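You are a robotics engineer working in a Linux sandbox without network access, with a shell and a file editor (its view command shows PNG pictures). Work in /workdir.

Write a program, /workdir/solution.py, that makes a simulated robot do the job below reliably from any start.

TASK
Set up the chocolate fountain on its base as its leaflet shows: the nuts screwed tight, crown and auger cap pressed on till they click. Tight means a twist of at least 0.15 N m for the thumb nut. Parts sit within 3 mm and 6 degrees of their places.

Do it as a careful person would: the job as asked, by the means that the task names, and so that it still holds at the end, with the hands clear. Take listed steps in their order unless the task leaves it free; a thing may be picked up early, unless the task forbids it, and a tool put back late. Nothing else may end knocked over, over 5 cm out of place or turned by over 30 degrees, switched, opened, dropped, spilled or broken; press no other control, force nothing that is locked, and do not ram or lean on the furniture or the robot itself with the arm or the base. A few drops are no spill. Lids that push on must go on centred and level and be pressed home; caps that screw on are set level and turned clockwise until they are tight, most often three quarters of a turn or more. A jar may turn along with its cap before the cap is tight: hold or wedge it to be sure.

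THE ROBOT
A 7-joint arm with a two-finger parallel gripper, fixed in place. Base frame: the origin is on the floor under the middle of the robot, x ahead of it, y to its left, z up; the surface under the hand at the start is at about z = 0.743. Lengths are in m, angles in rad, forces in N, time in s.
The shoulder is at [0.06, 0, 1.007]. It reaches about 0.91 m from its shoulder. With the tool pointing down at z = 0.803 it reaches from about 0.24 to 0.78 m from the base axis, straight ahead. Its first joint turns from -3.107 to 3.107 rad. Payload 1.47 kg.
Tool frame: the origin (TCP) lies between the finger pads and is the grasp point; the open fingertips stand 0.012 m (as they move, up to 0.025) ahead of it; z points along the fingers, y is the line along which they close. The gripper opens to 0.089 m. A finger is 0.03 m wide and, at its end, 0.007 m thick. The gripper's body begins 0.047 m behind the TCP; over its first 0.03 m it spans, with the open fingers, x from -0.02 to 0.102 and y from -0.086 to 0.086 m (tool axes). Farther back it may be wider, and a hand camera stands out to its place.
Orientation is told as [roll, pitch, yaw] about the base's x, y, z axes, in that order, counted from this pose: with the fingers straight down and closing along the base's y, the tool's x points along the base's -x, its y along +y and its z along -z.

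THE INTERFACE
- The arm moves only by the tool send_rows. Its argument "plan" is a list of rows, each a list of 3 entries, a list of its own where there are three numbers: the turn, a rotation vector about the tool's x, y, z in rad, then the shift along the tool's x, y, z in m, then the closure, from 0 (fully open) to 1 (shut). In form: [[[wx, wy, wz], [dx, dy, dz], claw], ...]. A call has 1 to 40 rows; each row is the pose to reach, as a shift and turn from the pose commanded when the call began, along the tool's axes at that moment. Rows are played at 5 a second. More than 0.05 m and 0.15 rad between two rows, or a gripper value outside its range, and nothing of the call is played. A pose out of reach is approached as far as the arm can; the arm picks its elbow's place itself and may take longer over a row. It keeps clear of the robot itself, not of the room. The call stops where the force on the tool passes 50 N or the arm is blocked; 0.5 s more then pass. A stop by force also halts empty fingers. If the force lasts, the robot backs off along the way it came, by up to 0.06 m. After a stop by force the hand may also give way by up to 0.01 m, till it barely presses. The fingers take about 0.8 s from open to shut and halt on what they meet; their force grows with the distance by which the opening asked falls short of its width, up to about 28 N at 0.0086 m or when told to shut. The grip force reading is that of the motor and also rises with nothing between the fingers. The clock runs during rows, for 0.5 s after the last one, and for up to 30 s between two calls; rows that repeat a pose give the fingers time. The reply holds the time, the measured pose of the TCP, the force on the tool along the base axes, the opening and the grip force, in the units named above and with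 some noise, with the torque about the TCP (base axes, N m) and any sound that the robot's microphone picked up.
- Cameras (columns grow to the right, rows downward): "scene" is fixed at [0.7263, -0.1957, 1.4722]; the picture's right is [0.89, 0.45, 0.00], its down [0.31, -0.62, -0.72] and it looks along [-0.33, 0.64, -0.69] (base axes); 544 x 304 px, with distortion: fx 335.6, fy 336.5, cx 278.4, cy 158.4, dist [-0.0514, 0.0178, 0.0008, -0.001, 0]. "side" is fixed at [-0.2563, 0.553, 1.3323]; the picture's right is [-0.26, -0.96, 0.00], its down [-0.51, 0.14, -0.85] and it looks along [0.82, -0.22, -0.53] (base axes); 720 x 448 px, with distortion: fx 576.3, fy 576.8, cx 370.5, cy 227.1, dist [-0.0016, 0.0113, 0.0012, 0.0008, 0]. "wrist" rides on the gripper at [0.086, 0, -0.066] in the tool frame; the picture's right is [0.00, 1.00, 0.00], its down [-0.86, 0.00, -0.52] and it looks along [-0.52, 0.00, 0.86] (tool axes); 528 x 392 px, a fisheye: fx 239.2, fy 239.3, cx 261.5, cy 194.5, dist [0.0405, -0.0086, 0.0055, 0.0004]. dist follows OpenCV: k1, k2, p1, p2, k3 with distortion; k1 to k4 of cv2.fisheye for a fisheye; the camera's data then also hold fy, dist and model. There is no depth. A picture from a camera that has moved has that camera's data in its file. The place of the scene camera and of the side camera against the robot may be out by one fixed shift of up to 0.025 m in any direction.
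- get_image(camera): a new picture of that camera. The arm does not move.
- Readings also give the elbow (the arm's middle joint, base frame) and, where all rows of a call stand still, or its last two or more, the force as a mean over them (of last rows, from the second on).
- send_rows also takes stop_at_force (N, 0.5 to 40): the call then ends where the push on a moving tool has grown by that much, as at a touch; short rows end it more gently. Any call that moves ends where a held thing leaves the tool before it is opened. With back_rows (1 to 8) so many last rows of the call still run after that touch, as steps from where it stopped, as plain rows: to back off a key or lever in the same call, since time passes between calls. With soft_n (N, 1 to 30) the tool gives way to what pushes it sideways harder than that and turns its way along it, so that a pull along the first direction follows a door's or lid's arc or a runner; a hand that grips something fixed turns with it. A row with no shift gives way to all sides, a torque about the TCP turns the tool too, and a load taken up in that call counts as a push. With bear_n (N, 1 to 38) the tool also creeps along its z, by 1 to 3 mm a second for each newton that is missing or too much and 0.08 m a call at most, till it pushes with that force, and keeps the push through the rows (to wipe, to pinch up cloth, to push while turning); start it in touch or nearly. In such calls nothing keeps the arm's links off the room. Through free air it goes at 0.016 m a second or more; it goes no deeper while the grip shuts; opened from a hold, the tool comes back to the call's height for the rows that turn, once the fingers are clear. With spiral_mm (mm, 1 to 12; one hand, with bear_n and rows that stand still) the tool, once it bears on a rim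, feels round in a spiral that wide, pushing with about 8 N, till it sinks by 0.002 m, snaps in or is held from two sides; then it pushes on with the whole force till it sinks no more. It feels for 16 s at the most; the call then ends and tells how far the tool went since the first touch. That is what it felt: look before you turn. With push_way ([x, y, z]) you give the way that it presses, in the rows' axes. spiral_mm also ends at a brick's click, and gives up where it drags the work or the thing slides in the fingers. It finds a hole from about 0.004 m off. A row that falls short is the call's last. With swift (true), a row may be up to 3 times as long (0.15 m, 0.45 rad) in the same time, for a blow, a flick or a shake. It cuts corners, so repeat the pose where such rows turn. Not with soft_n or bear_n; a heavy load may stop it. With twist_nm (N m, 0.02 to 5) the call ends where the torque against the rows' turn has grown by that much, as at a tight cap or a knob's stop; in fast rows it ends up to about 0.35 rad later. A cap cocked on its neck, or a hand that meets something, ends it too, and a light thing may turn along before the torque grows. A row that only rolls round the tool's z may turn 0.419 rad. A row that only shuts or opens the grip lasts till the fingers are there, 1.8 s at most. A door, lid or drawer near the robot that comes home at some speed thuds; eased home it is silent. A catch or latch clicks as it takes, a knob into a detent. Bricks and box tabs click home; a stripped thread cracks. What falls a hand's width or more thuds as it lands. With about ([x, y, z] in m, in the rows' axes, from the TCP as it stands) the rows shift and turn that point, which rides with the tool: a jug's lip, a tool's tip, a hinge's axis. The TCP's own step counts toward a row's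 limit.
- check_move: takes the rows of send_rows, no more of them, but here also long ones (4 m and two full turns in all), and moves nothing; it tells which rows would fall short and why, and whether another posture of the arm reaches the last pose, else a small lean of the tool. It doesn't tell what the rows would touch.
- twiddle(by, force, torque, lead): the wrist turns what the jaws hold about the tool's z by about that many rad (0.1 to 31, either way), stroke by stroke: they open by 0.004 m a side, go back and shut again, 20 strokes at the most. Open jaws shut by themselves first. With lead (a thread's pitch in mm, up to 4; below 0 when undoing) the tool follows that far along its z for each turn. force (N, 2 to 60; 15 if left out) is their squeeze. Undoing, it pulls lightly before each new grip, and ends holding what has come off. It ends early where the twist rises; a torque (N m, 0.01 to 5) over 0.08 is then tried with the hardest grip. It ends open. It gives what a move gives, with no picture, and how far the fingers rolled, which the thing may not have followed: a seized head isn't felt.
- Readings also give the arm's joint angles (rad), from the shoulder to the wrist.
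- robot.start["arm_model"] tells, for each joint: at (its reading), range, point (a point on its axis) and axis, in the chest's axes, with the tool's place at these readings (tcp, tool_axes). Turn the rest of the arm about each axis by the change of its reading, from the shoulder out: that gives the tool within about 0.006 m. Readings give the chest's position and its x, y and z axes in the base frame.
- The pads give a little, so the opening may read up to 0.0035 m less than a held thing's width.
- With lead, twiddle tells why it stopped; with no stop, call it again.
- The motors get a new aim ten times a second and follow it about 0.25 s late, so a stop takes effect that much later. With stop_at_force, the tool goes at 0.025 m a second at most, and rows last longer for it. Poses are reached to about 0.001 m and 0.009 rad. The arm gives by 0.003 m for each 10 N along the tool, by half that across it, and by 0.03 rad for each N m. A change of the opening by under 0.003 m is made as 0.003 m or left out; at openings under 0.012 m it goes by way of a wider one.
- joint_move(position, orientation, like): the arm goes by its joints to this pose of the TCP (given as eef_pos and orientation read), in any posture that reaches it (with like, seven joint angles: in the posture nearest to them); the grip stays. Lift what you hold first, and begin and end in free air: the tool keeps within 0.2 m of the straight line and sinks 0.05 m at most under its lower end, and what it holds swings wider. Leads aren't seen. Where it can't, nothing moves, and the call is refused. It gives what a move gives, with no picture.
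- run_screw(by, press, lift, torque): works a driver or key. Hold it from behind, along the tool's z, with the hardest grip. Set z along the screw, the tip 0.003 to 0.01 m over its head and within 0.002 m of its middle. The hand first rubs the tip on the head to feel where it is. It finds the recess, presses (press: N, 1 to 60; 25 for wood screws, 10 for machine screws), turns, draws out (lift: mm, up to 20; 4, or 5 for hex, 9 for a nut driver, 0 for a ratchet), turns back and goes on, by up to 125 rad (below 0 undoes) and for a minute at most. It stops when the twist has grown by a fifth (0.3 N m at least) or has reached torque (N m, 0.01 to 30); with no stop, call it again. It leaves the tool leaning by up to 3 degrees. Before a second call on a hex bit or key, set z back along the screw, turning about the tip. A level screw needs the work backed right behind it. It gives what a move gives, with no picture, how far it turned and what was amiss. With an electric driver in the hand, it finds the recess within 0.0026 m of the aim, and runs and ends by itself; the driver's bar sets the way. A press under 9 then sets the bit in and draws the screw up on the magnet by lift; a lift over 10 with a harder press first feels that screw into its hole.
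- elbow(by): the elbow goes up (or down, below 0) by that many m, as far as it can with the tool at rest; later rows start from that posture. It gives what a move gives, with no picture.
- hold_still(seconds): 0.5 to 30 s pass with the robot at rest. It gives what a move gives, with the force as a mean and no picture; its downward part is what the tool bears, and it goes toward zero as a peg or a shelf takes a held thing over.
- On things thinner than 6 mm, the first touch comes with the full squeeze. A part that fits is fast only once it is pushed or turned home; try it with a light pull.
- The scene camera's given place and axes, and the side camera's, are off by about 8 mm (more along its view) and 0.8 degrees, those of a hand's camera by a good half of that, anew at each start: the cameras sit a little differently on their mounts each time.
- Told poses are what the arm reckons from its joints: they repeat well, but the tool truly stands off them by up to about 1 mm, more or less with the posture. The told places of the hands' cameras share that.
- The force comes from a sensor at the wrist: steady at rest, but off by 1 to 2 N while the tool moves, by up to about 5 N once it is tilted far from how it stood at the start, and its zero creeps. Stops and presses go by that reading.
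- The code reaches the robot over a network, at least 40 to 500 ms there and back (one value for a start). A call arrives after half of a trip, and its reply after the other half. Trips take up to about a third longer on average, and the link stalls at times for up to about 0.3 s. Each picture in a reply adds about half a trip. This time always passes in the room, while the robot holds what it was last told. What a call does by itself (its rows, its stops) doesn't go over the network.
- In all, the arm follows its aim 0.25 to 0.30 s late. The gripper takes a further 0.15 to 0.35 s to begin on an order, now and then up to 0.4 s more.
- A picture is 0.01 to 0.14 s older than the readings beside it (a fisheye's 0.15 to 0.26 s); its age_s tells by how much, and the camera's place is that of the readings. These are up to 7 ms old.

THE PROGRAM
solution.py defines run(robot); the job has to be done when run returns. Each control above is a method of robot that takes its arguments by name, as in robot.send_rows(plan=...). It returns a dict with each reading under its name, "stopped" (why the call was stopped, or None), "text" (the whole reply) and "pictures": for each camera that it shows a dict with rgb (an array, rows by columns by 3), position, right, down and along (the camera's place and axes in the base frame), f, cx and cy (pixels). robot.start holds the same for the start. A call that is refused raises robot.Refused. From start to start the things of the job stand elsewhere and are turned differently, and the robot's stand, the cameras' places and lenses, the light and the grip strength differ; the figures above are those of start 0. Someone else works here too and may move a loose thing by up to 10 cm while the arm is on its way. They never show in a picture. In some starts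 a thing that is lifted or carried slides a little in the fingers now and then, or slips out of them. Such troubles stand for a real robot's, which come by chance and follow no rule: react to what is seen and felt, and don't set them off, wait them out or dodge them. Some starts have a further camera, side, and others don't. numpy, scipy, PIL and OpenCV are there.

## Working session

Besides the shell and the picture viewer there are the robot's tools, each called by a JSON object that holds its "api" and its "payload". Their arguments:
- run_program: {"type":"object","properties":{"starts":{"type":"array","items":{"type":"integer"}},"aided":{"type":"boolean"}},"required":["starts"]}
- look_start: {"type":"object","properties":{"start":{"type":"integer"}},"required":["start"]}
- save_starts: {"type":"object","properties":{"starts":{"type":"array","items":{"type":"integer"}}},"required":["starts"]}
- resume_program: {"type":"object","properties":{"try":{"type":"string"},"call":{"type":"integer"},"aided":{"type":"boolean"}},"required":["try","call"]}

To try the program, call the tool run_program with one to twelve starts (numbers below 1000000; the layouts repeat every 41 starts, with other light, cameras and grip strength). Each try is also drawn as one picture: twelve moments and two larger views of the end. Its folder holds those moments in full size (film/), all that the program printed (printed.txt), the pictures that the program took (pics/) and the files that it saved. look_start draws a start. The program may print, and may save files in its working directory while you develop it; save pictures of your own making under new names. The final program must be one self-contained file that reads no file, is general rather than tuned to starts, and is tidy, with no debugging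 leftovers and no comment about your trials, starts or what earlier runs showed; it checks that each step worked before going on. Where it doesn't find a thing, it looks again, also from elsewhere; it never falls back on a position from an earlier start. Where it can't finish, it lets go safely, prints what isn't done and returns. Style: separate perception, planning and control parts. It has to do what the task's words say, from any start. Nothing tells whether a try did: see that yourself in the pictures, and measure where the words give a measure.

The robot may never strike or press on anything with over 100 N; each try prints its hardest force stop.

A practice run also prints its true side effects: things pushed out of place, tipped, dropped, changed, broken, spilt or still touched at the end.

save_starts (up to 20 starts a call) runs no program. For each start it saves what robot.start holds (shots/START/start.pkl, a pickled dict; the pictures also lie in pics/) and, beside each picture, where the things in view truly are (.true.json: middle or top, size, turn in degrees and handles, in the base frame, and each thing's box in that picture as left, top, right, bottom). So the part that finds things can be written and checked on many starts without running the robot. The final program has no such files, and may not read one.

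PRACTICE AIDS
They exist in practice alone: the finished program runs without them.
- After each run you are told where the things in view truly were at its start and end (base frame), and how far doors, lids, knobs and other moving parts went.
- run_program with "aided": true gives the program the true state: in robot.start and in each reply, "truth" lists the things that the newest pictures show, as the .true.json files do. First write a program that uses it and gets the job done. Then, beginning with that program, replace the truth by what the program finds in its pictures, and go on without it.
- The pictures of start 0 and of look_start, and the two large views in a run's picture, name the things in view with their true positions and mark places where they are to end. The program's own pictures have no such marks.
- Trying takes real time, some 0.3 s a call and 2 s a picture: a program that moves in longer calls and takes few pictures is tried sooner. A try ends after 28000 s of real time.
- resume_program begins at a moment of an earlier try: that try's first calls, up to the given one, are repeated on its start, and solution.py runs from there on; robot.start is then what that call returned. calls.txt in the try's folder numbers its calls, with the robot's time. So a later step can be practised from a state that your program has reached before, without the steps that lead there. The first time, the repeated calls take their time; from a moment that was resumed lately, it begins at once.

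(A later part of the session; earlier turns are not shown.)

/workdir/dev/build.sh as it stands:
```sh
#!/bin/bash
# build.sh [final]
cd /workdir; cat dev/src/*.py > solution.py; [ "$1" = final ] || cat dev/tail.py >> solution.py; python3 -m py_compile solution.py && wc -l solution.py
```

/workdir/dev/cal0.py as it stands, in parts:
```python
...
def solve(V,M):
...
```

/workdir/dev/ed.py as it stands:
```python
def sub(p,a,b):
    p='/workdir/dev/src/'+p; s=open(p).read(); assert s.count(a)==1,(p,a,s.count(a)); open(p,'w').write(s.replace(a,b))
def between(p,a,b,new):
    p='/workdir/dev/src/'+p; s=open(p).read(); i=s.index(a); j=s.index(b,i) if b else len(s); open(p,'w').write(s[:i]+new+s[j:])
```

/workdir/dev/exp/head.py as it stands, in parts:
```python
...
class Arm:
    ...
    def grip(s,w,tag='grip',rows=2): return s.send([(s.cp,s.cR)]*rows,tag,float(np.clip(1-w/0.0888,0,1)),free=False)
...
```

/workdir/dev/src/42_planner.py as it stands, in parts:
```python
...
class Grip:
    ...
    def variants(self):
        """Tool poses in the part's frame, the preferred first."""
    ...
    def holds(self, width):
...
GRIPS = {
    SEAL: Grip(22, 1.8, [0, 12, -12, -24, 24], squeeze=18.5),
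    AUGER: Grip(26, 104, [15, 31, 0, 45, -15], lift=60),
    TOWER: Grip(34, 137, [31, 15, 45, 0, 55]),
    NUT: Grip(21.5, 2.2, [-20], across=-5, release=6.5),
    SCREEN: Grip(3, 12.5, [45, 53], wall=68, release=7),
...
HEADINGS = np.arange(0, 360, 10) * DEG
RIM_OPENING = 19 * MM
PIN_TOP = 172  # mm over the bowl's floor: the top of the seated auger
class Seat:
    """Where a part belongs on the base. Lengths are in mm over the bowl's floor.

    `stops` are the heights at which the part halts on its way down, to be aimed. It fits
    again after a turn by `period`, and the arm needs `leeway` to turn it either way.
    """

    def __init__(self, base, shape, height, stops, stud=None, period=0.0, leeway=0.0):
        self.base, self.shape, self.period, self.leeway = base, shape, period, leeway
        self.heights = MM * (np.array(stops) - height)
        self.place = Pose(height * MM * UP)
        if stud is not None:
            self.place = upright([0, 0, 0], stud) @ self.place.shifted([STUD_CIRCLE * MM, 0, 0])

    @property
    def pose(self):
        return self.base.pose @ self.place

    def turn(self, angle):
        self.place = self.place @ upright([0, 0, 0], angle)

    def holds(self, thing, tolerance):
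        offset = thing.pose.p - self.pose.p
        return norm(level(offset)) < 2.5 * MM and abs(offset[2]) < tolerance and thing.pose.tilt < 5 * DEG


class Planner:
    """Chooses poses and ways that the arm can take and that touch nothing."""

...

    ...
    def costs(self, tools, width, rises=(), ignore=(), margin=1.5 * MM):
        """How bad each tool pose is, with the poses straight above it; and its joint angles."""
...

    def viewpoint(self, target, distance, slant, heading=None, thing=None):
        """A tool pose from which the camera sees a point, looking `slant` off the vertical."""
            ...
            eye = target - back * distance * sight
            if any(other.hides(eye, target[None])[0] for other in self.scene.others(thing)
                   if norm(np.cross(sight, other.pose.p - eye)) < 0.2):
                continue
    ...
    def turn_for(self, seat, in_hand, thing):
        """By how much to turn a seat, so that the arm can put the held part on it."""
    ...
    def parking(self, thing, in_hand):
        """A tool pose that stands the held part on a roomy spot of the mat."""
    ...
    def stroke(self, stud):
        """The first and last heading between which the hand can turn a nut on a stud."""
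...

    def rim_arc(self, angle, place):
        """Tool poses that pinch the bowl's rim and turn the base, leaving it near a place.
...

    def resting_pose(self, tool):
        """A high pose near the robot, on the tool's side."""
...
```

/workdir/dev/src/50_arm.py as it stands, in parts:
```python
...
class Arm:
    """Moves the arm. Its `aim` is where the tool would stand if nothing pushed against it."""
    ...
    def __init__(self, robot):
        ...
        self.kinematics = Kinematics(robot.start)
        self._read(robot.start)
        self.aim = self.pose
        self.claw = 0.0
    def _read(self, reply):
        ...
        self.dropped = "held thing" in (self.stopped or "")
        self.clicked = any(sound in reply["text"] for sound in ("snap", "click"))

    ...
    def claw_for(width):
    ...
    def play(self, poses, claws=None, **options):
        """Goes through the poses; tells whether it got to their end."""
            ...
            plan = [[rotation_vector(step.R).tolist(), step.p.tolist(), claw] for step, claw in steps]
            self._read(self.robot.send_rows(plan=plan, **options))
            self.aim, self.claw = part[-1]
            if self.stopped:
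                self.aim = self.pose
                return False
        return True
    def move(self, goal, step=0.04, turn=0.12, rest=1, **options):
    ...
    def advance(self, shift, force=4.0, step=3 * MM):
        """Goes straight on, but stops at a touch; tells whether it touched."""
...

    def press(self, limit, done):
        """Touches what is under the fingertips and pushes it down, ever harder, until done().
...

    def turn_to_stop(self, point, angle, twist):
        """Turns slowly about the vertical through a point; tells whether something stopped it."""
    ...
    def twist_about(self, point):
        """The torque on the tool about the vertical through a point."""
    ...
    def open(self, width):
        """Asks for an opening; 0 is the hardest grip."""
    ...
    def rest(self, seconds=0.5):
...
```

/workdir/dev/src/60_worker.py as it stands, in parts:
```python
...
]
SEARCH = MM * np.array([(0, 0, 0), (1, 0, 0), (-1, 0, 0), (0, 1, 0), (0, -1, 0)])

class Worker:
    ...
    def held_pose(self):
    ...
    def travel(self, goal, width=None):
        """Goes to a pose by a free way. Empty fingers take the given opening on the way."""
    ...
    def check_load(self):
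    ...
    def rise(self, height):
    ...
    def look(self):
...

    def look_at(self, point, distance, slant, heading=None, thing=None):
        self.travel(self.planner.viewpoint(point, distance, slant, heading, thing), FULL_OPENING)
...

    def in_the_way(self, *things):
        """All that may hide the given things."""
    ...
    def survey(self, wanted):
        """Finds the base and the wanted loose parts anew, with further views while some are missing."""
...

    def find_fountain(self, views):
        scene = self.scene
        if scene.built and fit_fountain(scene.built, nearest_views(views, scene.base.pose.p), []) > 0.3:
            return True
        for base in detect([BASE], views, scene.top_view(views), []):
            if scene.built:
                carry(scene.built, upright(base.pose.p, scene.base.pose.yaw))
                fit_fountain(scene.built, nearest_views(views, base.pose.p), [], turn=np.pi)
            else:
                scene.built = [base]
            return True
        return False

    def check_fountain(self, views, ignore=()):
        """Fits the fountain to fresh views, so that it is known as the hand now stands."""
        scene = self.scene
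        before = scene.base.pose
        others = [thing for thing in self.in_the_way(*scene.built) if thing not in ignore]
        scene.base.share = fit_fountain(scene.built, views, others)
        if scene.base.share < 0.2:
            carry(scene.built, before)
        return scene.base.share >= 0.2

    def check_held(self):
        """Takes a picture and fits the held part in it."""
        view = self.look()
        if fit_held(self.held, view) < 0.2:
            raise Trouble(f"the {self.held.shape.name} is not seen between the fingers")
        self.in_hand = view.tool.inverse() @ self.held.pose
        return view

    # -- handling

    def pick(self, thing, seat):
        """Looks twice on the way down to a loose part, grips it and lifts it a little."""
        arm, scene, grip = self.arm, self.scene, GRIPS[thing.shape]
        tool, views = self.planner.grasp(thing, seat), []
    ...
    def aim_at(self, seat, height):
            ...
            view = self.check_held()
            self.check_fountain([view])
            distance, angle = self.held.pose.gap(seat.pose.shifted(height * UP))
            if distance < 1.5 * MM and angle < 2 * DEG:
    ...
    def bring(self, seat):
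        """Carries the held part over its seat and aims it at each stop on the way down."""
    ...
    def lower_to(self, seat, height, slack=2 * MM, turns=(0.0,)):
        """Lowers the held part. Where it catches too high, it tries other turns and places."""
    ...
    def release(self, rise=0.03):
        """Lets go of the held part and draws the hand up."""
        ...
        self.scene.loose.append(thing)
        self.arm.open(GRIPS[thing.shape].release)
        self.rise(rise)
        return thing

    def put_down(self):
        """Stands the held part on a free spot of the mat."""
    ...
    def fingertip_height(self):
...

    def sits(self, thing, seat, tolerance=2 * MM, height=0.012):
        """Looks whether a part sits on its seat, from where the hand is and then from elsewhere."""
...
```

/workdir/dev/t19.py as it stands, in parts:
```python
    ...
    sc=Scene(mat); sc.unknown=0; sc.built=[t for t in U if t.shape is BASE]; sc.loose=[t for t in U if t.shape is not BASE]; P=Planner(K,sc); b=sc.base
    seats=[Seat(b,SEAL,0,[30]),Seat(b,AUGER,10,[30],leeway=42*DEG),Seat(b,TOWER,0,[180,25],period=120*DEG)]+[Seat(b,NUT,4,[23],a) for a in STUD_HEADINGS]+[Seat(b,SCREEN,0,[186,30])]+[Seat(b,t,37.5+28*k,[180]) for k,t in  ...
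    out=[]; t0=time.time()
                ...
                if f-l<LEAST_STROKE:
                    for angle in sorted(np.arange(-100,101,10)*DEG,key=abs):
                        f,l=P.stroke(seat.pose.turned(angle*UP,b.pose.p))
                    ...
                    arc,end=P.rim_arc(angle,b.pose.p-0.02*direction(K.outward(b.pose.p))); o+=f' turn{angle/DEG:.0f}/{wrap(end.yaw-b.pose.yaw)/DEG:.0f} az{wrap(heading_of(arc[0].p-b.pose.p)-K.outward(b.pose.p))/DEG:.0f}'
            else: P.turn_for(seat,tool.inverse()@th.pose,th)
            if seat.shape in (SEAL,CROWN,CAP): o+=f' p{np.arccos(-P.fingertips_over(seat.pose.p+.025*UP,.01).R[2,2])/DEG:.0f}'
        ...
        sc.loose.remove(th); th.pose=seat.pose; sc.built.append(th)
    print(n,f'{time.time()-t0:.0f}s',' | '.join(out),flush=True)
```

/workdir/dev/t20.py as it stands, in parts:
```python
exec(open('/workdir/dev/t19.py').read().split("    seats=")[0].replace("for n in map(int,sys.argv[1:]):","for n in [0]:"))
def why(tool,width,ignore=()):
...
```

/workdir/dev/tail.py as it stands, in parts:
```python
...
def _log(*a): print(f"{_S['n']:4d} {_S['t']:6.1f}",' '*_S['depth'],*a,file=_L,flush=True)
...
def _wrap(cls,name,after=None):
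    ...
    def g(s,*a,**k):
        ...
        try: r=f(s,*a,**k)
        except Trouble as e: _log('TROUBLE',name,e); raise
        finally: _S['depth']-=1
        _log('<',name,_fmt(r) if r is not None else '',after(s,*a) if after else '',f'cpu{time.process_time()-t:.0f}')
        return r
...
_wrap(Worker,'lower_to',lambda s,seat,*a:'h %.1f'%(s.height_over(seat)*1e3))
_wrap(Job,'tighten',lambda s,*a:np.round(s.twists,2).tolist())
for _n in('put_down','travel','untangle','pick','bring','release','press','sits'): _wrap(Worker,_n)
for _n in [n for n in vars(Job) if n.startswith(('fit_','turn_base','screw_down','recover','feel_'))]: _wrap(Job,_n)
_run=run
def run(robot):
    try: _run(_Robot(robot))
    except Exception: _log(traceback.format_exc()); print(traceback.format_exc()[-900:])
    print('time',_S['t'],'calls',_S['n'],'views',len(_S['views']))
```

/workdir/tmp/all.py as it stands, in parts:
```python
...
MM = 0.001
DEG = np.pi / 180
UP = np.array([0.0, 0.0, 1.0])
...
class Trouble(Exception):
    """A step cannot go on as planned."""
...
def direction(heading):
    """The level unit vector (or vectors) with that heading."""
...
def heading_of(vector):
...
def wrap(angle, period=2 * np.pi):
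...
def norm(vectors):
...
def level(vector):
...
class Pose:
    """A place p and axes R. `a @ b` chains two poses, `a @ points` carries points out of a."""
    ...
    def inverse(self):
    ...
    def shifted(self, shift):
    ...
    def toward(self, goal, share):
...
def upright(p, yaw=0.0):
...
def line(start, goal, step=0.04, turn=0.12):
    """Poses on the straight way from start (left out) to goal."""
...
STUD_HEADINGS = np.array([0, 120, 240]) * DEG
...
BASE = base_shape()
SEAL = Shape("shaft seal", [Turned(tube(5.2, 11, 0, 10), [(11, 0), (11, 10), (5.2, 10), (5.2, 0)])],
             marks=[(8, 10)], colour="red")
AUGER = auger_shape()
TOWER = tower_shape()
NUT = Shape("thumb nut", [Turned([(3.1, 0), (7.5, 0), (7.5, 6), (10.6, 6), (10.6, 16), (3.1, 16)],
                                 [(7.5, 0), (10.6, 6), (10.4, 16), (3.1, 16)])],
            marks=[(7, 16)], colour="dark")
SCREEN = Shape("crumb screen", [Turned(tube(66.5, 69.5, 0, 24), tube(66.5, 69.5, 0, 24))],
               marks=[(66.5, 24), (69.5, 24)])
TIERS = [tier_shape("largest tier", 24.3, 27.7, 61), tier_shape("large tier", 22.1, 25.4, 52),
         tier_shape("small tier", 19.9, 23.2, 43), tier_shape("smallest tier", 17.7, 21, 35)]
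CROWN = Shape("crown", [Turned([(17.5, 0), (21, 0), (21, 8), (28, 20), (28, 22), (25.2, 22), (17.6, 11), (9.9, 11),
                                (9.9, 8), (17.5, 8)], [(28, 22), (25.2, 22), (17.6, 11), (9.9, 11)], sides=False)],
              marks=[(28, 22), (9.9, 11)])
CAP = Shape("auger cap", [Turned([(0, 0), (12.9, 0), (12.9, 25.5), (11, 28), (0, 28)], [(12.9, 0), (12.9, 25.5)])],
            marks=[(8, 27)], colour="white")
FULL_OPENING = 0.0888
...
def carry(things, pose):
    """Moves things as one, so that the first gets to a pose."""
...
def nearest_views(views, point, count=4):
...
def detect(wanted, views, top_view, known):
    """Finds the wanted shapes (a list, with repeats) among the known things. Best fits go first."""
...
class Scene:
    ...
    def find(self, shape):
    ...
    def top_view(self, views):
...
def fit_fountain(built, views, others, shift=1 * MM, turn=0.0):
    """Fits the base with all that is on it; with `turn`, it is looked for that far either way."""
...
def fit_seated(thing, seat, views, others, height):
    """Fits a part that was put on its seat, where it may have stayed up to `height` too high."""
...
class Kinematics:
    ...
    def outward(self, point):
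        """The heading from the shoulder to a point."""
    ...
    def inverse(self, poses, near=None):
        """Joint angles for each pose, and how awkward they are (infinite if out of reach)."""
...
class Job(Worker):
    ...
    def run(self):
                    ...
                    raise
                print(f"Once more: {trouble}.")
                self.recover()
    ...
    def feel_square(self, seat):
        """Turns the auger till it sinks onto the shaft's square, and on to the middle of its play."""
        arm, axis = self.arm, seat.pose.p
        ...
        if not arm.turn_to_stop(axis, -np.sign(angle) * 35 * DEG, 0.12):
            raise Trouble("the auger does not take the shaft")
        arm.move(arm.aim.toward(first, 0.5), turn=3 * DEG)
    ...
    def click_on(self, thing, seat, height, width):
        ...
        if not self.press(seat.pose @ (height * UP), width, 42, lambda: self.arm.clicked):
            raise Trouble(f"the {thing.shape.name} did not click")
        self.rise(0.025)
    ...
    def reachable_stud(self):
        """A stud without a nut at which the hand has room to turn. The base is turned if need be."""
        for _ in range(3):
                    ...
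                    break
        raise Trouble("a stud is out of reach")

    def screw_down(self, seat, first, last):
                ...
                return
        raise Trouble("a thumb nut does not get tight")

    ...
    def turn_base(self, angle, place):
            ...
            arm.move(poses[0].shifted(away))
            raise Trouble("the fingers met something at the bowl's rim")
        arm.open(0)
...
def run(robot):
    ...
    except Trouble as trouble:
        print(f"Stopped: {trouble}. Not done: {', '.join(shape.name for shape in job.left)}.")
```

View /workdir/tmp/a.png

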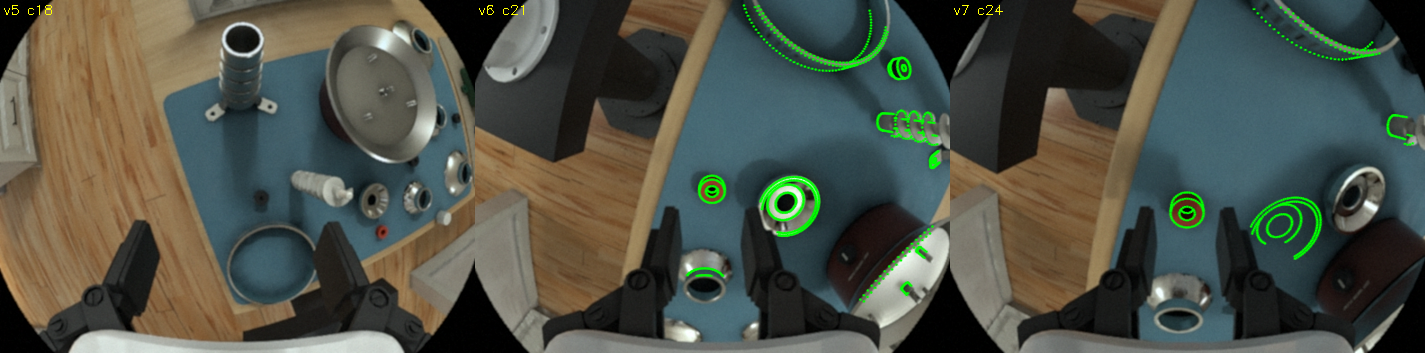

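```bash
cd /workdir && cat > tmp/e.py <<'EOF'
exec(open('/workdir/dev/ed.py').read())
# planner
sub('42_planner.py','def viewpoint(self, target, distance, slant, heading=None, thing=None):','def viewpoint(self, target, distance, slant, heading=None, ignore=()):')
sub('42_planner.py','for other in self.scene.others(thing)\n','for other in self.scene.others(*ignore)\n')
between('42_planner.py','    def rim_arc','    def resting_pose','''    def rim_path(self, angle, place):
        """Tool poses that pinch the bowl's rim and draw the base round and to a place.

        The turn is cut short if need be. Also gives the pose in which the base will end.
        """
        slope, options = 47.5 * DEG, []
        for heading, side in itertools.product(HEADINGS, (-1, 1)):
            out = direction(heading)
            along, across = -np.cos(slope) * out - np.sin(slope) * UP, side * np.cross(UP, out)
            pinch = Pose(92 * MM * out + 20.5 * MM * UP - 5 * MM * along, np.c_[across, np.cross(along, across), along])
            stations = self._base_stations(out, angle, place)
            clear = pinch.shifted(-0.04 * along)
            tools = [stations[0] @ clear] + [station @ pinch for station in stations] + [stations[-1] @ clear]
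            crowded = any(norm(level(thing.pose.p - station.p)) < 0.07 + thing.shape.radius
                          for thing in self.scene.loose for station in stations)
            options.append((tools, stations[-1], (norm(level(stations[-1].p - place)) / 0.02) ** 2 + 20 * crowded))
        cost, joints = self.costs([tool for option in options for tool in option[0]], RIM_OPENING, [0.03], self.scene.built)
        smooth = np.abs(np.diff(joints.reshape(len(options), -1, 7), axis=1)).max((1, 2)) < 0.8
        cost = np.where(smooth, cost.reshape(len(options), -1).mean(1), np.inf) + [option[2] for option in options]
        if cost.min() > 8 and abs(angle) > 25 * DEG:
            return self.rim_path(0.75 * angle, place)
        if not np.isfinite(cost.min()):
            raise Trouble("the base cannot be turned")
        return options[cost.argmin()][:2]

    def _base_stations(self, out, angle, place):
        """Poses of the base as it is drawn by the rim at `out`: it slides, turns, and slides again.

        Drawn sideways, it turns about a point on its other side; drawn in or out, it only slides.
        """
        base, pivot = self.scene.base.pose, -35 * MM * out
        turned = base.turned(angle * UP, base @ pivot)
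        ways = np.array([base.R @ out, turned.R @ out])
        slides = np.clip(np.linalg.solve(ways @ ways.T + 0.15 * np.eye(2), ways @ (place - turned.p)), -0.03, 0.03)
        slid = base.shifted(slides[0] * ways[0])
        stations = [base] + [slid.turned(part * UP, slid @ pivot) for part in np.linspace(0, angle, 6)]
        return stations + [stations[-1].shifted(slides[1] * ways[1])]

''')
# arm
sub('50_arm.py','''        self._read(robot.start)
''','''        self.clicks = 0
        self._read(robot.start)
''')
sub('50_arm.py','''        self.clicked = any(sound in reply["text"] for sound in ("snap", "click"))''','''        self.clicks += any(sound in reply["text"] for sound in ("snap", "click"))''')
sub('50_arm.py','''            self._read(self.robot.send_rows(plan=plan, **options))
''','''            try:
                self._read(self.robot.send_rows(plan=plan, **options))
            except self.robot.Refused as refusal:
                raise Trouble(f"a move was refused ({refusal})") from None
''')
sub('50_arm.py','''    def turn_to_stop(''','''    def give_way(self, unloaded):
        """Takes a lasting sideways push as a sign that the aim is off, so that the next move eases it."""
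        self.aim = self.aim.shifted(-0.3 * self.GIVE * level(self.force - unloaded))

    def turn_to_stop(''')
# worker
sub('60_worker.py','''SEARCH = MM * np.array([(0, 0, 0), (1, 0, 0), (-1, 0, 0), (0, 1, 0), (0, -1, 0)])''',
'''SEARCH = np.r_[np.zeros((1, 3)), 1.1 * MM * direction(DEG * np.array([0, 120, 240, 60, 180, 300])),
               2 * MM * direction(DEG * np.array([30, 150, 270, 90, 210, 330]))]''')
between('60_worker.py','    def look_at','    def in_the_way','''    def look_at(self, point, distance, slant, heading=None, ignore=()):
        self.travel(self.planner.viewpoint(point, distance, slant, heading, ignore), None if self.held else FULL_OPENING)
        return self.look()

    def look_round(self, point, distance, slant, turns, ignore=()):
        """Views of a point from several sides, as far as the hand gets there."""
        for turn in turns:
            try:
                yield self.look_at(point, distance, slant, self.arm.kinematics.outward(point) + turn, ignore)
            except Trouble:
                self.check_load()

''')
between('60_worker.py','    def find_fountain','    def check_held','''    def find_fountain(self, views):
        """Looks for the base, with all that is on it, where it was and anywhere else."""
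        scene = self.scene
        found = detect([BASE], views, scene.top_view(views), [])
        if not scene.built:
            scene.built = found
            return bool(found)
        before, results = scene.base.pose, []
        for place in [before.p] + [base.pose.p for base in found]:
            carry(scene.built, before.shifted(level(place - before.p)))
            share = fit_fountain(scene.built, nearest_views(views, place), self.in_the_way(*scene.built), 6 * MM, 55 * DEG)
            results.append((share, scene.base.pose))
        share, pose = max(results, key=lambda result: result[0])
        carry(scene.built, pose if share > 0.3 else before)
        return share > 0.3

    def refind_fountain(self):
        views = []
        for view in self.look_round(self.scene.base.pose.p, 0.33, 22 * DEG, DEG * np.array([-45, 45, 0, 90, -90]),
                                    self.scene.built):
            views.append(view)
            if len(views) > 1 and self.find_fountain(views):
                return
        raise Trouble("the base is not to be found")

    def check_fountain(self, views, ignore=()):
        """Fits the fountain to fresh views, so that it is known as the hand now stands."""
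        scene = self.scene
        before = scene.base.pose
        others = [thing for thing in self.in_the_way(*scene.built) if thing not in ignore]
        if fit_fountain(scene.built, views, others) < 0.2:
            carry(scene.built, before)
            return False
        return True

''')
sub('60_worker.py','''            self.check_fountain([view])
            distance''','''            if not self.check_fountain([view]):
                raise Trouble("the fountain is not seen where it was")
            distance''')
sub('60_worker.py','''        self.arm.open(GRIPS[thing.shape].release)
        self.rise(rise)
''','''        self.arm.open(GRIPS[thing.shape].release)
        if rise:
            self.rise(rise)
''')
between('60_worker.py','    def put_down','    def press','''    def lift_clear(self):
        """Draws the held part up off the fountain."""
        pose, base = self.held_pose(), self.scene.base.pose
        on_axis = norm(level(pose.p - base.p)) < 0.02 and len(self.scene.built) > 1
        self.rise(max(base.p[2] + (PIN_TOP + 8 if on_axis else 35) * MM - pose.p[2], 0.01))

    def put_down(self):
        """Stands the held part on a free spot of the mat."""
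        tool = self.planner.parking(self.held, self.in_hand)
        self.travel(tool.shifted(0.02 * UP))
        self.arm.advance(-0.024 * UP, step=2 * MM)
        self.release(GRIPS[self.held.shape].lift)

''')
between('60_worker.py','    def sits',None,'''    def sits(self, thing, seat):
        """Looks whether a part sits on its seat, from where the hand is and then from elsewhere."""
        views, top = [], seat.pose @ (thing.shape.top * UP)
        for view in itertools.chain([self.look()], self.look_round(top, 0.2, 35 * DEG, (-50 * DEG, 50 * DEG), [thing])):
            views.append(view)
            self.check_fountain([view], [thing])
            if fit_seated(thing, seat.pose, views, self.in_the_way(thing), 0.012) > 0.25 and seat.holds(thing):
                return True
        return False


''')
between('42_planner.py','    def holds(self, thing, tolerance)','class Planner','''    def holds(self, thing):
        offset, tolerance = thing.pose.p - self.pose.p, 4 * MM if self.shape is AUGER else 2 * MM
        return norm(level(offset)) < 2.5 * MM and abs(offset[2]) < tolerance and thing.pose.tilt < 5 * DEG

    def is_under(self, thing):
        """Whether a part has been seen on this seat, if not right down on it."""
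        return thing.share > 0.3 and norm(level(thing.pose.p - self.pose.p)) < 4 * MM


''')
EOF
python3 tmp/e.py && cat > dev/src/70_job.py <<'EOF'
# ======================================================================================
# The job
# ======================================================================================

LEAFLET = [SEAL, AUGER, TOWER, NUT, NUT, NUT, SCREEN, *TIERS, CROWN, CAP]
MOST_SETBACKS = 6
THREAD_PITCH = 1 * MM
TIGHT = 0.17  # N m, a little over what the task asks for
LEAST_STROKE = 38 * DEG


class NutDriver:
    """Turns a nut on a stud clockwise with the fingers, stroke by stroke."""

    def __init__(self, arm, nut, stud, stroke):
        self.arm, self.nut, self.stud = arm, nut, stud
        self.first, self.last = stroke
        self.height = np.clip(nut.pose.p[2] - stud.p[2], 0, 6.5 * MM)
        self.grip = GRIPS[NUT]

    def tool(self, heading, sunk=0.0):
        return self.stud @ upright(max(self.height - sunk, 0) * UP, heading) @ next(self.grip.variants())

    @property
    def heading(self):
        return wrap(heading_of(self.stud.R.T @ self.arm.aim.R[:, 1]) + np.pi / 2)

    def arc(self, end, step):
        """Tool poses from the present heading to another; clockwise, they follow the thread."""
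        start = self.heading
        return [self.tool(heading, max(start - heading, 0) / (2 * np.pi) * THREAD_PITCH)
                for heading in np.linspace(start, end, int(abs(end - start) / step) + 2)[1:]]

    def go_back(self, shut):
        """Lets go of the nut, goes back to the start of the stroke, and may take it anew."""
        arm, opened = self.arm, self.arm.claw_for(self.grip.release)
        poses = [arm.aim] + self.arc(self.first, 20 * DEG) + [self.tool(self.first)] * 3
        if not arm.play(poses, [opened] * (len(poses) - 1) + [1.0 if shut else opened], swift=True):
            raise Trouble(f"the hand was stopped at a thumb nut: {arm.stopped}")
        if shut and not self.grip.holds(arm.width):
            raise Trouble("the thumb nut is not on its stud")

    def drive(self):
        arm, unloaded, turned = self.arm, self.arm.force, 0.0
        due = 2 * np.pi * (self.height / THREAD_PITCH + 1.5)
        while turned < due + 4 * np.pi:
            self.go_back(shut=True)
            arm.give_way(unloaded)
            poses = self.arc(self.last, 8 * DEG)
            free = arm.play(poses + poses[-1:], twist_nm=0.2)
            if free:
                arm.give_way(unloaded)
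            angle = max(self.first - self.heading, 0)
            turned += max(angle, 20 * DEG)
            self.height = max(self.height - angle / (2 * np.pi) * THREAD_PITCH, 0)
            self.nut.pose = self.stud.shifted(self.height * UP)
            if (not free or turned > due) and self.tighten():
                arm.open(self.grip.release)
                arm.play(self.arc((self.first + self.last) / 2, 7 * DEG))
                return
        raise Trouble("a thumb nut does not get tight")

    def tighten(self):
        """Turns on in small steps and measures the twist; tells whether the nut bore enough."""
        arm = self.arm
        self.go_back(shut=False)
        arm.rest(1.0)
        unloaded, twists = arm.twist_about(self.stud.p), []
        arm.open(0)
        for pose in self.arc(max(self.last, self.first - 36 * DEG), 3 * DEG):
            arm.play([pose] * 3)
            twists.append(arm.twist_about(self.stud.p) - unloaded)
            if sum(twists[-3:]) / 3 > 1.35 * TIGHT or arm.stopped:
                break
        return sum(sorted(twists)[-3:]) / 3 >= TIGHT


class Job(Worker):
    """The leaflet's steps: each part is fetched, put on its seat, made fast and checked."""

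    def __init__(self, robot):
        super().__init__(robot)
        self.left = list(LEAFLET)
        self.open_studs = list(STUD_HEADINGS)
        self.home = None  # where the base stood before it was turned
        self.seat = None  # of the part in work
        self.placed = None  # that part, once it has been let go on its seat
        self.clicks = 0  # how many had been heard before it was put on

    def run(self):
        setbacks = 0
        while self.left:
            try:
                if setbacks:
                    self.recover(afresh=setbacks % 2 == 0)
                self.fit_next()
                setbacks = 0
            except Trouble as trouble:
                setbacks += 1
                if setbacks > MOST_SETBACKS:
                    raise
                print(f"Once more: {trouble}.")
        self.rise(0.08)

    def fit_next(self):
        shape, scene = self.left[0], self.scene
        if not self.placed:
            if not self.held and not scene.find(shape):
                self.survey(self.left)
            self.seat = self.seat_for(shape)
            if not self.held:
                self.fetch(self.seat)
            self.put_on(self.seat)
        thing, seat = self.placed, self.seat
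        self.make_fast(thing, seat)
        if not self.sits(thing, seat):
            raise Trouble(f"the {shape.name} does not sit right")
        thing.pose, self.placed = seat.pose, None
        scene.loose.remove(thing)
        scene.built.append(thing)
        self.left.pop(0)
        if shape is NUT:
            self.open_studs.remove(seat.stud)

    def recover(self, afresh):
        """Gets the hand free after a setback and looks again. With `afresh`, the part is taken anew."""
        scene = self.scene
        if self.held and self.still_holds():
            self.lift_clear()
            self.refind_fountain()
            if afresh:
                self.put_down()
            return
        self.held = None
        self.arm.open(self.arm.width + 6 * MM)
        self.rise(0.06)
        if self.placed:
            self.refind_fountain()
            if self.sits(self.placed, self.seat) or self.seat.is_under(self.placed):
                if afresh and self.placed.shape is not NUT and not self.seat.holds(self.placed):
                    self.placed = None
                return
        self.placed, scene.loose = None, []

    def still_holds(self):
        try:
            self.check_load()
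            self.check_held()
        except Trouble:
            return False
        return True

    # -- putting a part on

    def seat_for(self, shape):
        base = self.scene.base
        if shape is SEAL:
            return Seat(base, shape, 0, [30], slack=13)
        if shape is AUGER:
            return Seat(base, shape, 10, [30], slack=3, leeway=42 * DEG)
        if shape is TOWER:
            return Seat(base, shape, 0, [PIN_TOP + 8, 25], period=shape.period)
        if shape is NUT:
            return self.nut_seat(self.reachable_stud())
        if shape is SCREEN:
            self.turn_base_back()
            return Seat(base, shape, 0, [PIN_TOP + 14, 30])
        if shape in TIERS:
            return Seat(base, shape, 37.5 + 28 * TIERS.index(shape), [PIN_TOP + 8])
        return Seat(base, shape, 149 if shape is CROWN else 157, [PIN_TOP + 6], slack=4)

    def fetch(self, seat):
        things = self.scene.find(seat.shape)
        if not things:
            raise Trouble(f"the {seat.shape.name} is not to be found")
        self.pick(things[0], None if seat.shape is NUT else seat)

    def put_on(self, seat):
        """Lowers the held part onto its seat and lets go."""
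        self.clicks = self.arm.clicks
        if seat.shape is NUT:
            return self.start_nut(seat)
        seat.turn(self.planner.turn_for(seat, self.in_hand, self.held))
        self.bring(seat)
        if seat.shape is AUGER:
            self.feel_square(seat)
        self.lower_to(seat, -2 * MM, seat.slack + 2 * MM, DEG * np.array([0, 2, -2] if seat.shape is TOWER else [0]))
        self.placed = self.release()

    def feel_square(self, seat):
        """Turns the auger till it sinks onto the shaft's square, and on to the middle of its play."""
        arm, axis = self.arm, seat.pose.p
        self.lower_to(seat, 3 * MM, 10 * MM)
        arm.move(arm.aim.shifted(-2.5 * MM * UP))
        for angle in (-48 * DEG, 100 * DEG):
            if arm.turn_to_stop(axis, angle, 0.12):
                break
        first = arm.pose
        if not arm.turn_to_stop(axis, -np.sign(angle) * 35 * DEG, 0.12):
            raise Trouble("the auger does not take the shaft")
        arm.move(arm.aim.toward(first, 0.5), turn=3 * DEG)
        seat.turn(wrap(self.held_pose().yaw - seat.pose.yaw))

    def make_fast(self, thing, seat):
        if thing.shape is SEAL:
            self.press_seal(seat)
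        elif thing.shape is NUT:
            self.screw_down(thing, seat)
        elif thing.shape is CROWN:
            self.click_on(thing, seat, 16 * MM, 10 * MM)
        elif thing.shape is CAP:
            self.click_on(thing, seat, CAP.top + 2 * MM, 3 * MM)

    def press_seal(self, seat):
        top = seat.pose @ (SEAL.top * UP)
        self.press(top + 11 * MM * UP, 12.5 * MM, 38, lambda: self.fingertip_height() < top[2] + 0.2 * MM)
        self.rise(0.03)
        self.arm.open(0.04)

    def click_on(self, thing, seat, height, width):
        """Presses a part down, with the fingertips that high on it and that far apart, till it clicks."""
        if self.arm.clicks > self.clicks:
            return
        self.check_fountain([self.look()], [thing])
        thing.pose = seat.pose
        self.press(seat.pose @ (height * UP), width, 42, lambda: self.arm.clicks > self.clicks)
        self.rise(0.025)
        self.arm.open(0.07)
        if self.arm.clicks == self.clicks:
            raise Trouble(f"the {thing.shape.name} did not click")

    # -- the nuts

    def nut_seat(self, stud):
        return Seat(self.scene.base, NUT, 4, [23], stud=stud)

    def stroke_at(self, pose):
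        first, last = self.planner.stroke(pose)
        return first - last

    def start_nut(self, seat):
        """Sets the held nut on its stud and turns it a little, so that the thread takes."""
        arm = self.arm
        first, last = self.planner.stroke(seat.pose)
        seat.turn((first + last) / 2 - heading_of(self.in_hand.inverse().R[:, 1]) - np.pi / 2)
        self.bring(seat)
        self.lower_to(seat, 4 * MM, 4.5 * MM)
        arm.turn_to_stop(seat.pose.p, (last - first) / 2, 0.2)
        self.placed = self.release(rise=0)

    def screw_down(self, nut, seat):
        stud = self.nut_seat(seat.stud).pose
        driver = NutDriver(self.arm, nut, stud, self.planner.stroke(stud))
        middle = driver.tool((driver.first + driver.last) / 2)
        if self.arm.pose.p[2] > middle.p[2] + 0.01:
            self.travel(middle.shifted(0.025 * UP), driver.grip.release)
            if self.arm.advance(-0.025 * UP):
                raise Trouble("the fingers met something on their way to a thumb nut")
        driver.drive()
        self.rise(0.025)

    def reachable_stud(self):
        """A stud without a nut at which the hand has room to turn. The base is turned if need be."""
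        for _ in range(4):
            stud = max(self.open_studs, key=lambda stud: self.stroke_at(self.nut_seat(stud).pose))
            pose, base = self.nut_seat(stud).pose, self.scene.base.pose
            if self.stroke_at(pose) >= LEAST_STROKE:
                return stud
            self.home = self.home or base
            place = self.home.p - 0.025 * direction(self.arm.kinematics.outward(base.p))
            for angle in sorted(np.arange(-100, 101, 10) * DEG, key=abs):
                if self.stroke_at(pose.turned(angle * UP, base.p).shifted(place - base.p)) > 1.4 * LEAST_STROKE:
                    self.turn_base(angle, place)
                    break
        raise Trouble("a stud is out of reach")

    def turn_base(self, angle, place):
        """Pinches the bowl's rim and draws the base round; it lags a little behind the fingers."""
        arm = self.arm
        (before, *tools, after), end = self.planner.rim_path(angle + 3.5 * DEG * np.sign(angle), place)
        self.travel(before, RIM_OPENING)
        if arm.advance(tools[0].p - before.p, 5, 5 * MM):
            arm.move(before)
            raise Trouble("the fingers met something at the bowl's rim")
        arm.open(0)
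        if arm.width > 1.5 * MM:
            arm.play([pose for a, b in itertools.pairwise(tools) for pose in line(a, b, 5 * MM, 2.5 * DEG)] + tools[-1:])
            carry(self.scene.built, end)
        arm.open(RIM_OPENING)
        arm.move(arm.aim.shifted(-0.04 * arm.aim.axis), 0.01)
        self.refind_fountain()

    def turn_base_back(self):
        for _ in range(3):
            if self.home:
                angle = wrap(self.home.yaw - self.scene.base.pose.yaw)
                if abs(angle) > 15 * DEG or norm(self.home.p - self.scene.base.pose.p) > 0.03:
                    self.turn_base(angle, self.home.p)
        self.home = None


def run(robot):
    job = Job(robot)
    try:
        job.run()
    except Trouble as trouble:
        print(f"Stopped: {trouble}. Not done: {', '.join(shape.name for shape in job.left)}.")
EOF
cat > tmp/e.py <<'EOF'
exec(open('/workdir/dev/ed.py').read())
between('42_planner.py','    `stops` are the heights','        self.heights =','''    `stops` are the heights at which the part halts on its way down, to be aimed, and `slack`
    is how much too high it may be let go. It fits again after a turn by `period`, and the arm
    needs `leeway` to turn it either way.
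    """

    def __init__(self, base, shape, height, stops, slack=2, stud=None, period=0.0, leeway=0.0):
        self.base, self.shape, self.stud, self.period, self.leeway = base, shape, stud, period, leeway
        self.slack = slack * MM
''')
p='/workdir/dev/tail.py'; s=open(p).read()
s=s.replace("""_wrap(Job,'tighten',lambda s,*a:np.round(s.twists,2).tolist())""","""_wrap(NutDriver,'tighten',lambda s,*a:'h%.1f '%(s.height*1e3)+str(np.round(np.array(_S['tw'][1:])-_S['tw'][0],2).tolist()+(_S['tw'].clear() or [])))
_S['tw']=[]; _ta=Arm.twist_about
def _ta2(s,p): r=_ta(s,p); _S['tw'].append(r); return r
Arm.twist_about=_ta2""")
s=s.replace("for _n in('put_down','travel','untangle','pick','bring','release','press','sits')","for _n in('put_down','travel','untangle','pick','bring','release','press','sits','refind_fountain','lift_clear')")
s=s.replace("('fit_','turn_base','screw_down','recover','feel_')","('turn_base','screw_down','recover','feel_','click_on')")
s=s.replace("except Trouble as e: _log('TROUBLE',name,e); raise","except Trouble as e:\n            if not getattr(e,'told',0): _log('TROUBLE',name,e); e.told=1\n            raise")
s=s.replace("_run=run","_wrap(Job,'fit_next',lambda s:'DONE '+str(13-len(s.left)))\n_run=run")
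s=s.replace("print(traceback.format_exc()[-900:])","print(traceback.format_exc()[-200:])")
open(p,'w').write(s)
p='/workdir/dev/t19.py'; s=open(p).read()
s=s.replace("Seat(b,NUT,4,[23],a)","Seat(b,NUT,4,[23],stud=a)").replace("for a in STUD_HEADINGS]","for a in STUD_HEADINGS[[1,2,0]]]")
i=s.index("                    for angle in sorted"); j=s.index("            else: P.turn_for")
s=s[:i]+'''                    home=b.pose; place=home.p-0.025*direction(K.outward(home.p))
                    for it in range(4):
                        for angle in sorted(np.arange(-100,101,10)*DEG,key=abs):
                            f,l=P.stroke(seat.pose.turned(angle*UP,b.pose.p).shifted(place-b.pose.p))
                            if f-l>1.4*LEAST_STROKE: break
                        arc,end=P.rim_path(angle+3.5*DEG*np.sign(angle),place); o+=f' turn{angle/DEG:.0f}/{wrap(end.yaw-b.pose.yaw)/DEG:.0f} miss{norm(end.p-place)*1e3:.0f} az{wrap(heading_of(arc[0].p-b.pose.p)-K.outward(b.pose.p))/DEG:.0f}'
                        carry(sc.built,end); f,l=P.stroke(seat.pose); o+=f' s{(f-l)/DEG:.0f}'
                        if f-l>LEAST_STROKE: break
                    for it in range(3):
                        angle=wrap(home.yaw-b.pose.yaw)
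                        if abs(angle)>15*DEG or norm(home.p-b.pose.p)>0.03:
                            arc,end=P.rim_path(angle,home.p); o+=f' back{angle/DEG:.0f}/{wrap(end.yaw-b.pose.yaw)/DEG:.0f} miss{norm(end.p-home.p)*1e3:.0f}'; carry(sc.built,end)
'''+s[j:]
s=s.replace("' | '.join(out)","' | '.join(o for o in out if 'thumb' in o or 'FAIL' in o or '?' in o)")
open(p,'w').write(s)
EOF
python3 tmp/e.py && dev/build.sh && (python3 dev/t19.py 0 2 4 6 8 10 12 14 16 18 20 22 24 26 28 > tmp/o1 &  python3 dev/t19.py 1 3 5 7 9 11 13 15 17 19 21 23 25 27 29 > tmp/o2; wait); sort -n tmp/o1 tmp/o2 | sed 's/thumb 20//g'
```

```text
2118 solution.py
0 8s  s104 |  s104 |  s0 turn-70/-55 miss4 az-100 s40 back55/55 miss3
1 9s  s100 |  s96 |  s0 turn70/55 miss3 az98 s36 turn20/24 miss9 az-127 s64 back-79/-59 miss4 back-20/-20 miss7
2 7s  s80 |  s8 turn-30/-34 miss2 az-88 s72 back34/34 miss1 |  s104
3 6s  s84 |  s104 |  s104
4 6s  s92 |  s104 |  s104
5 8s  s104 |  s104 |  s0 turn40/43 miss1 az86 s64 back-43/-44 miss1
6 8s  s104 |  s104 |  s0 turn70/55 miss3 az96 s44 back-55/-55 miss2
7 7s  s92 |  s104 |  s104
8 5s  s88 |  s104 |  s104
9 6s  s84 |  s104 |  s104
10 9s  s92 |  s76 |  s0 turn70/55 miss29 az-155 s24 turn10/14 miss8 az131 s56 back-69/-51 miss5 back-17/-17 miss7
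11 9s  s88 |  s68 |  s0 turn70/41 miss2 az108 s20 turn30/34 miss10 az100 s76 back-75/-56 miss38 back-19/-19 miss12
12 7s  s100 |  s96 |  s0 turn70/55 miss4 az100 s44 back-55/-55 miss3
13 6s  s104 |  s104 |  s32 turn0/0 miss15 az-143 s104
14 10s  s104 |  s104 |  s0 turn-70/-55 miss3 az-99 s36 turn-20/-24 miss9 az116 s64 back79/59 miss5 back20/20 miss7
15 8s  s100 |  s104 |  s0 turn50/53 miss3 az88 s72 back-54/-54 miss2
16 9s  s92 |  s76 |  s0 turn70/55 miss29 az-154 s28 turn10/14 miss8 az131 s60 back-69/-51 miss5 back-17/-17 miss7
17 7s  s100 |  s96 |  s0 turn70/55 miss4 az100 s44 back-55/-55 miss3
18 7s  s96 |  s104 |  s24 turn0/0 miss15 az143 s40
19 7s  s84 |  s104 |  s8 turn30/33 miss2 az93 s72 back-34/-34 miss1
20 6s  s96 |  s104 |  s104
21 6s  s104 |  s64 |  s104
22 7s  s96 |  s104 |  s20 turn0/0 miss15 az143 s36 turn0/0 miss4 az-118 s44
23 8s  s104 |  s104 |  s0 turn70/55 miss3 az96 s44 back-55/-55 miss2
24 7s  s100 |  s96 |  s0 turn70/55 miss4 az100 s44 back-55/-55 miss3
25 7s  s100 |  s104 |  s0 turn50/53 miss3 az89 s80 back-54/-53 miss2
26 9s  s100 |  s104 |  s28 turn0/0 miss16 az142 s104
27 7s  s104 |  s104 |  s20 turn0/0 miss16 az141 s104
28 6s  s92 |  s104 |  s104
29 7s  s100 |  s96 |  s0 turn70/55 miss4 az100 s44 back-55/-55 miss3
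```

```bash
cd /workdir && cat > tmp/e.py <<'EOF'
exec(open('/workdir/dev/ed.py').read())
sub('70_job.py','''        arm = self.arm
        (before, *tools''','''        arm = self.arm
        if self.held:
            self.put_down()
        (before, *tools''')
EOF
python3 tmp/e.py && dev/build.sh
```

```text
2120 solution.py
```

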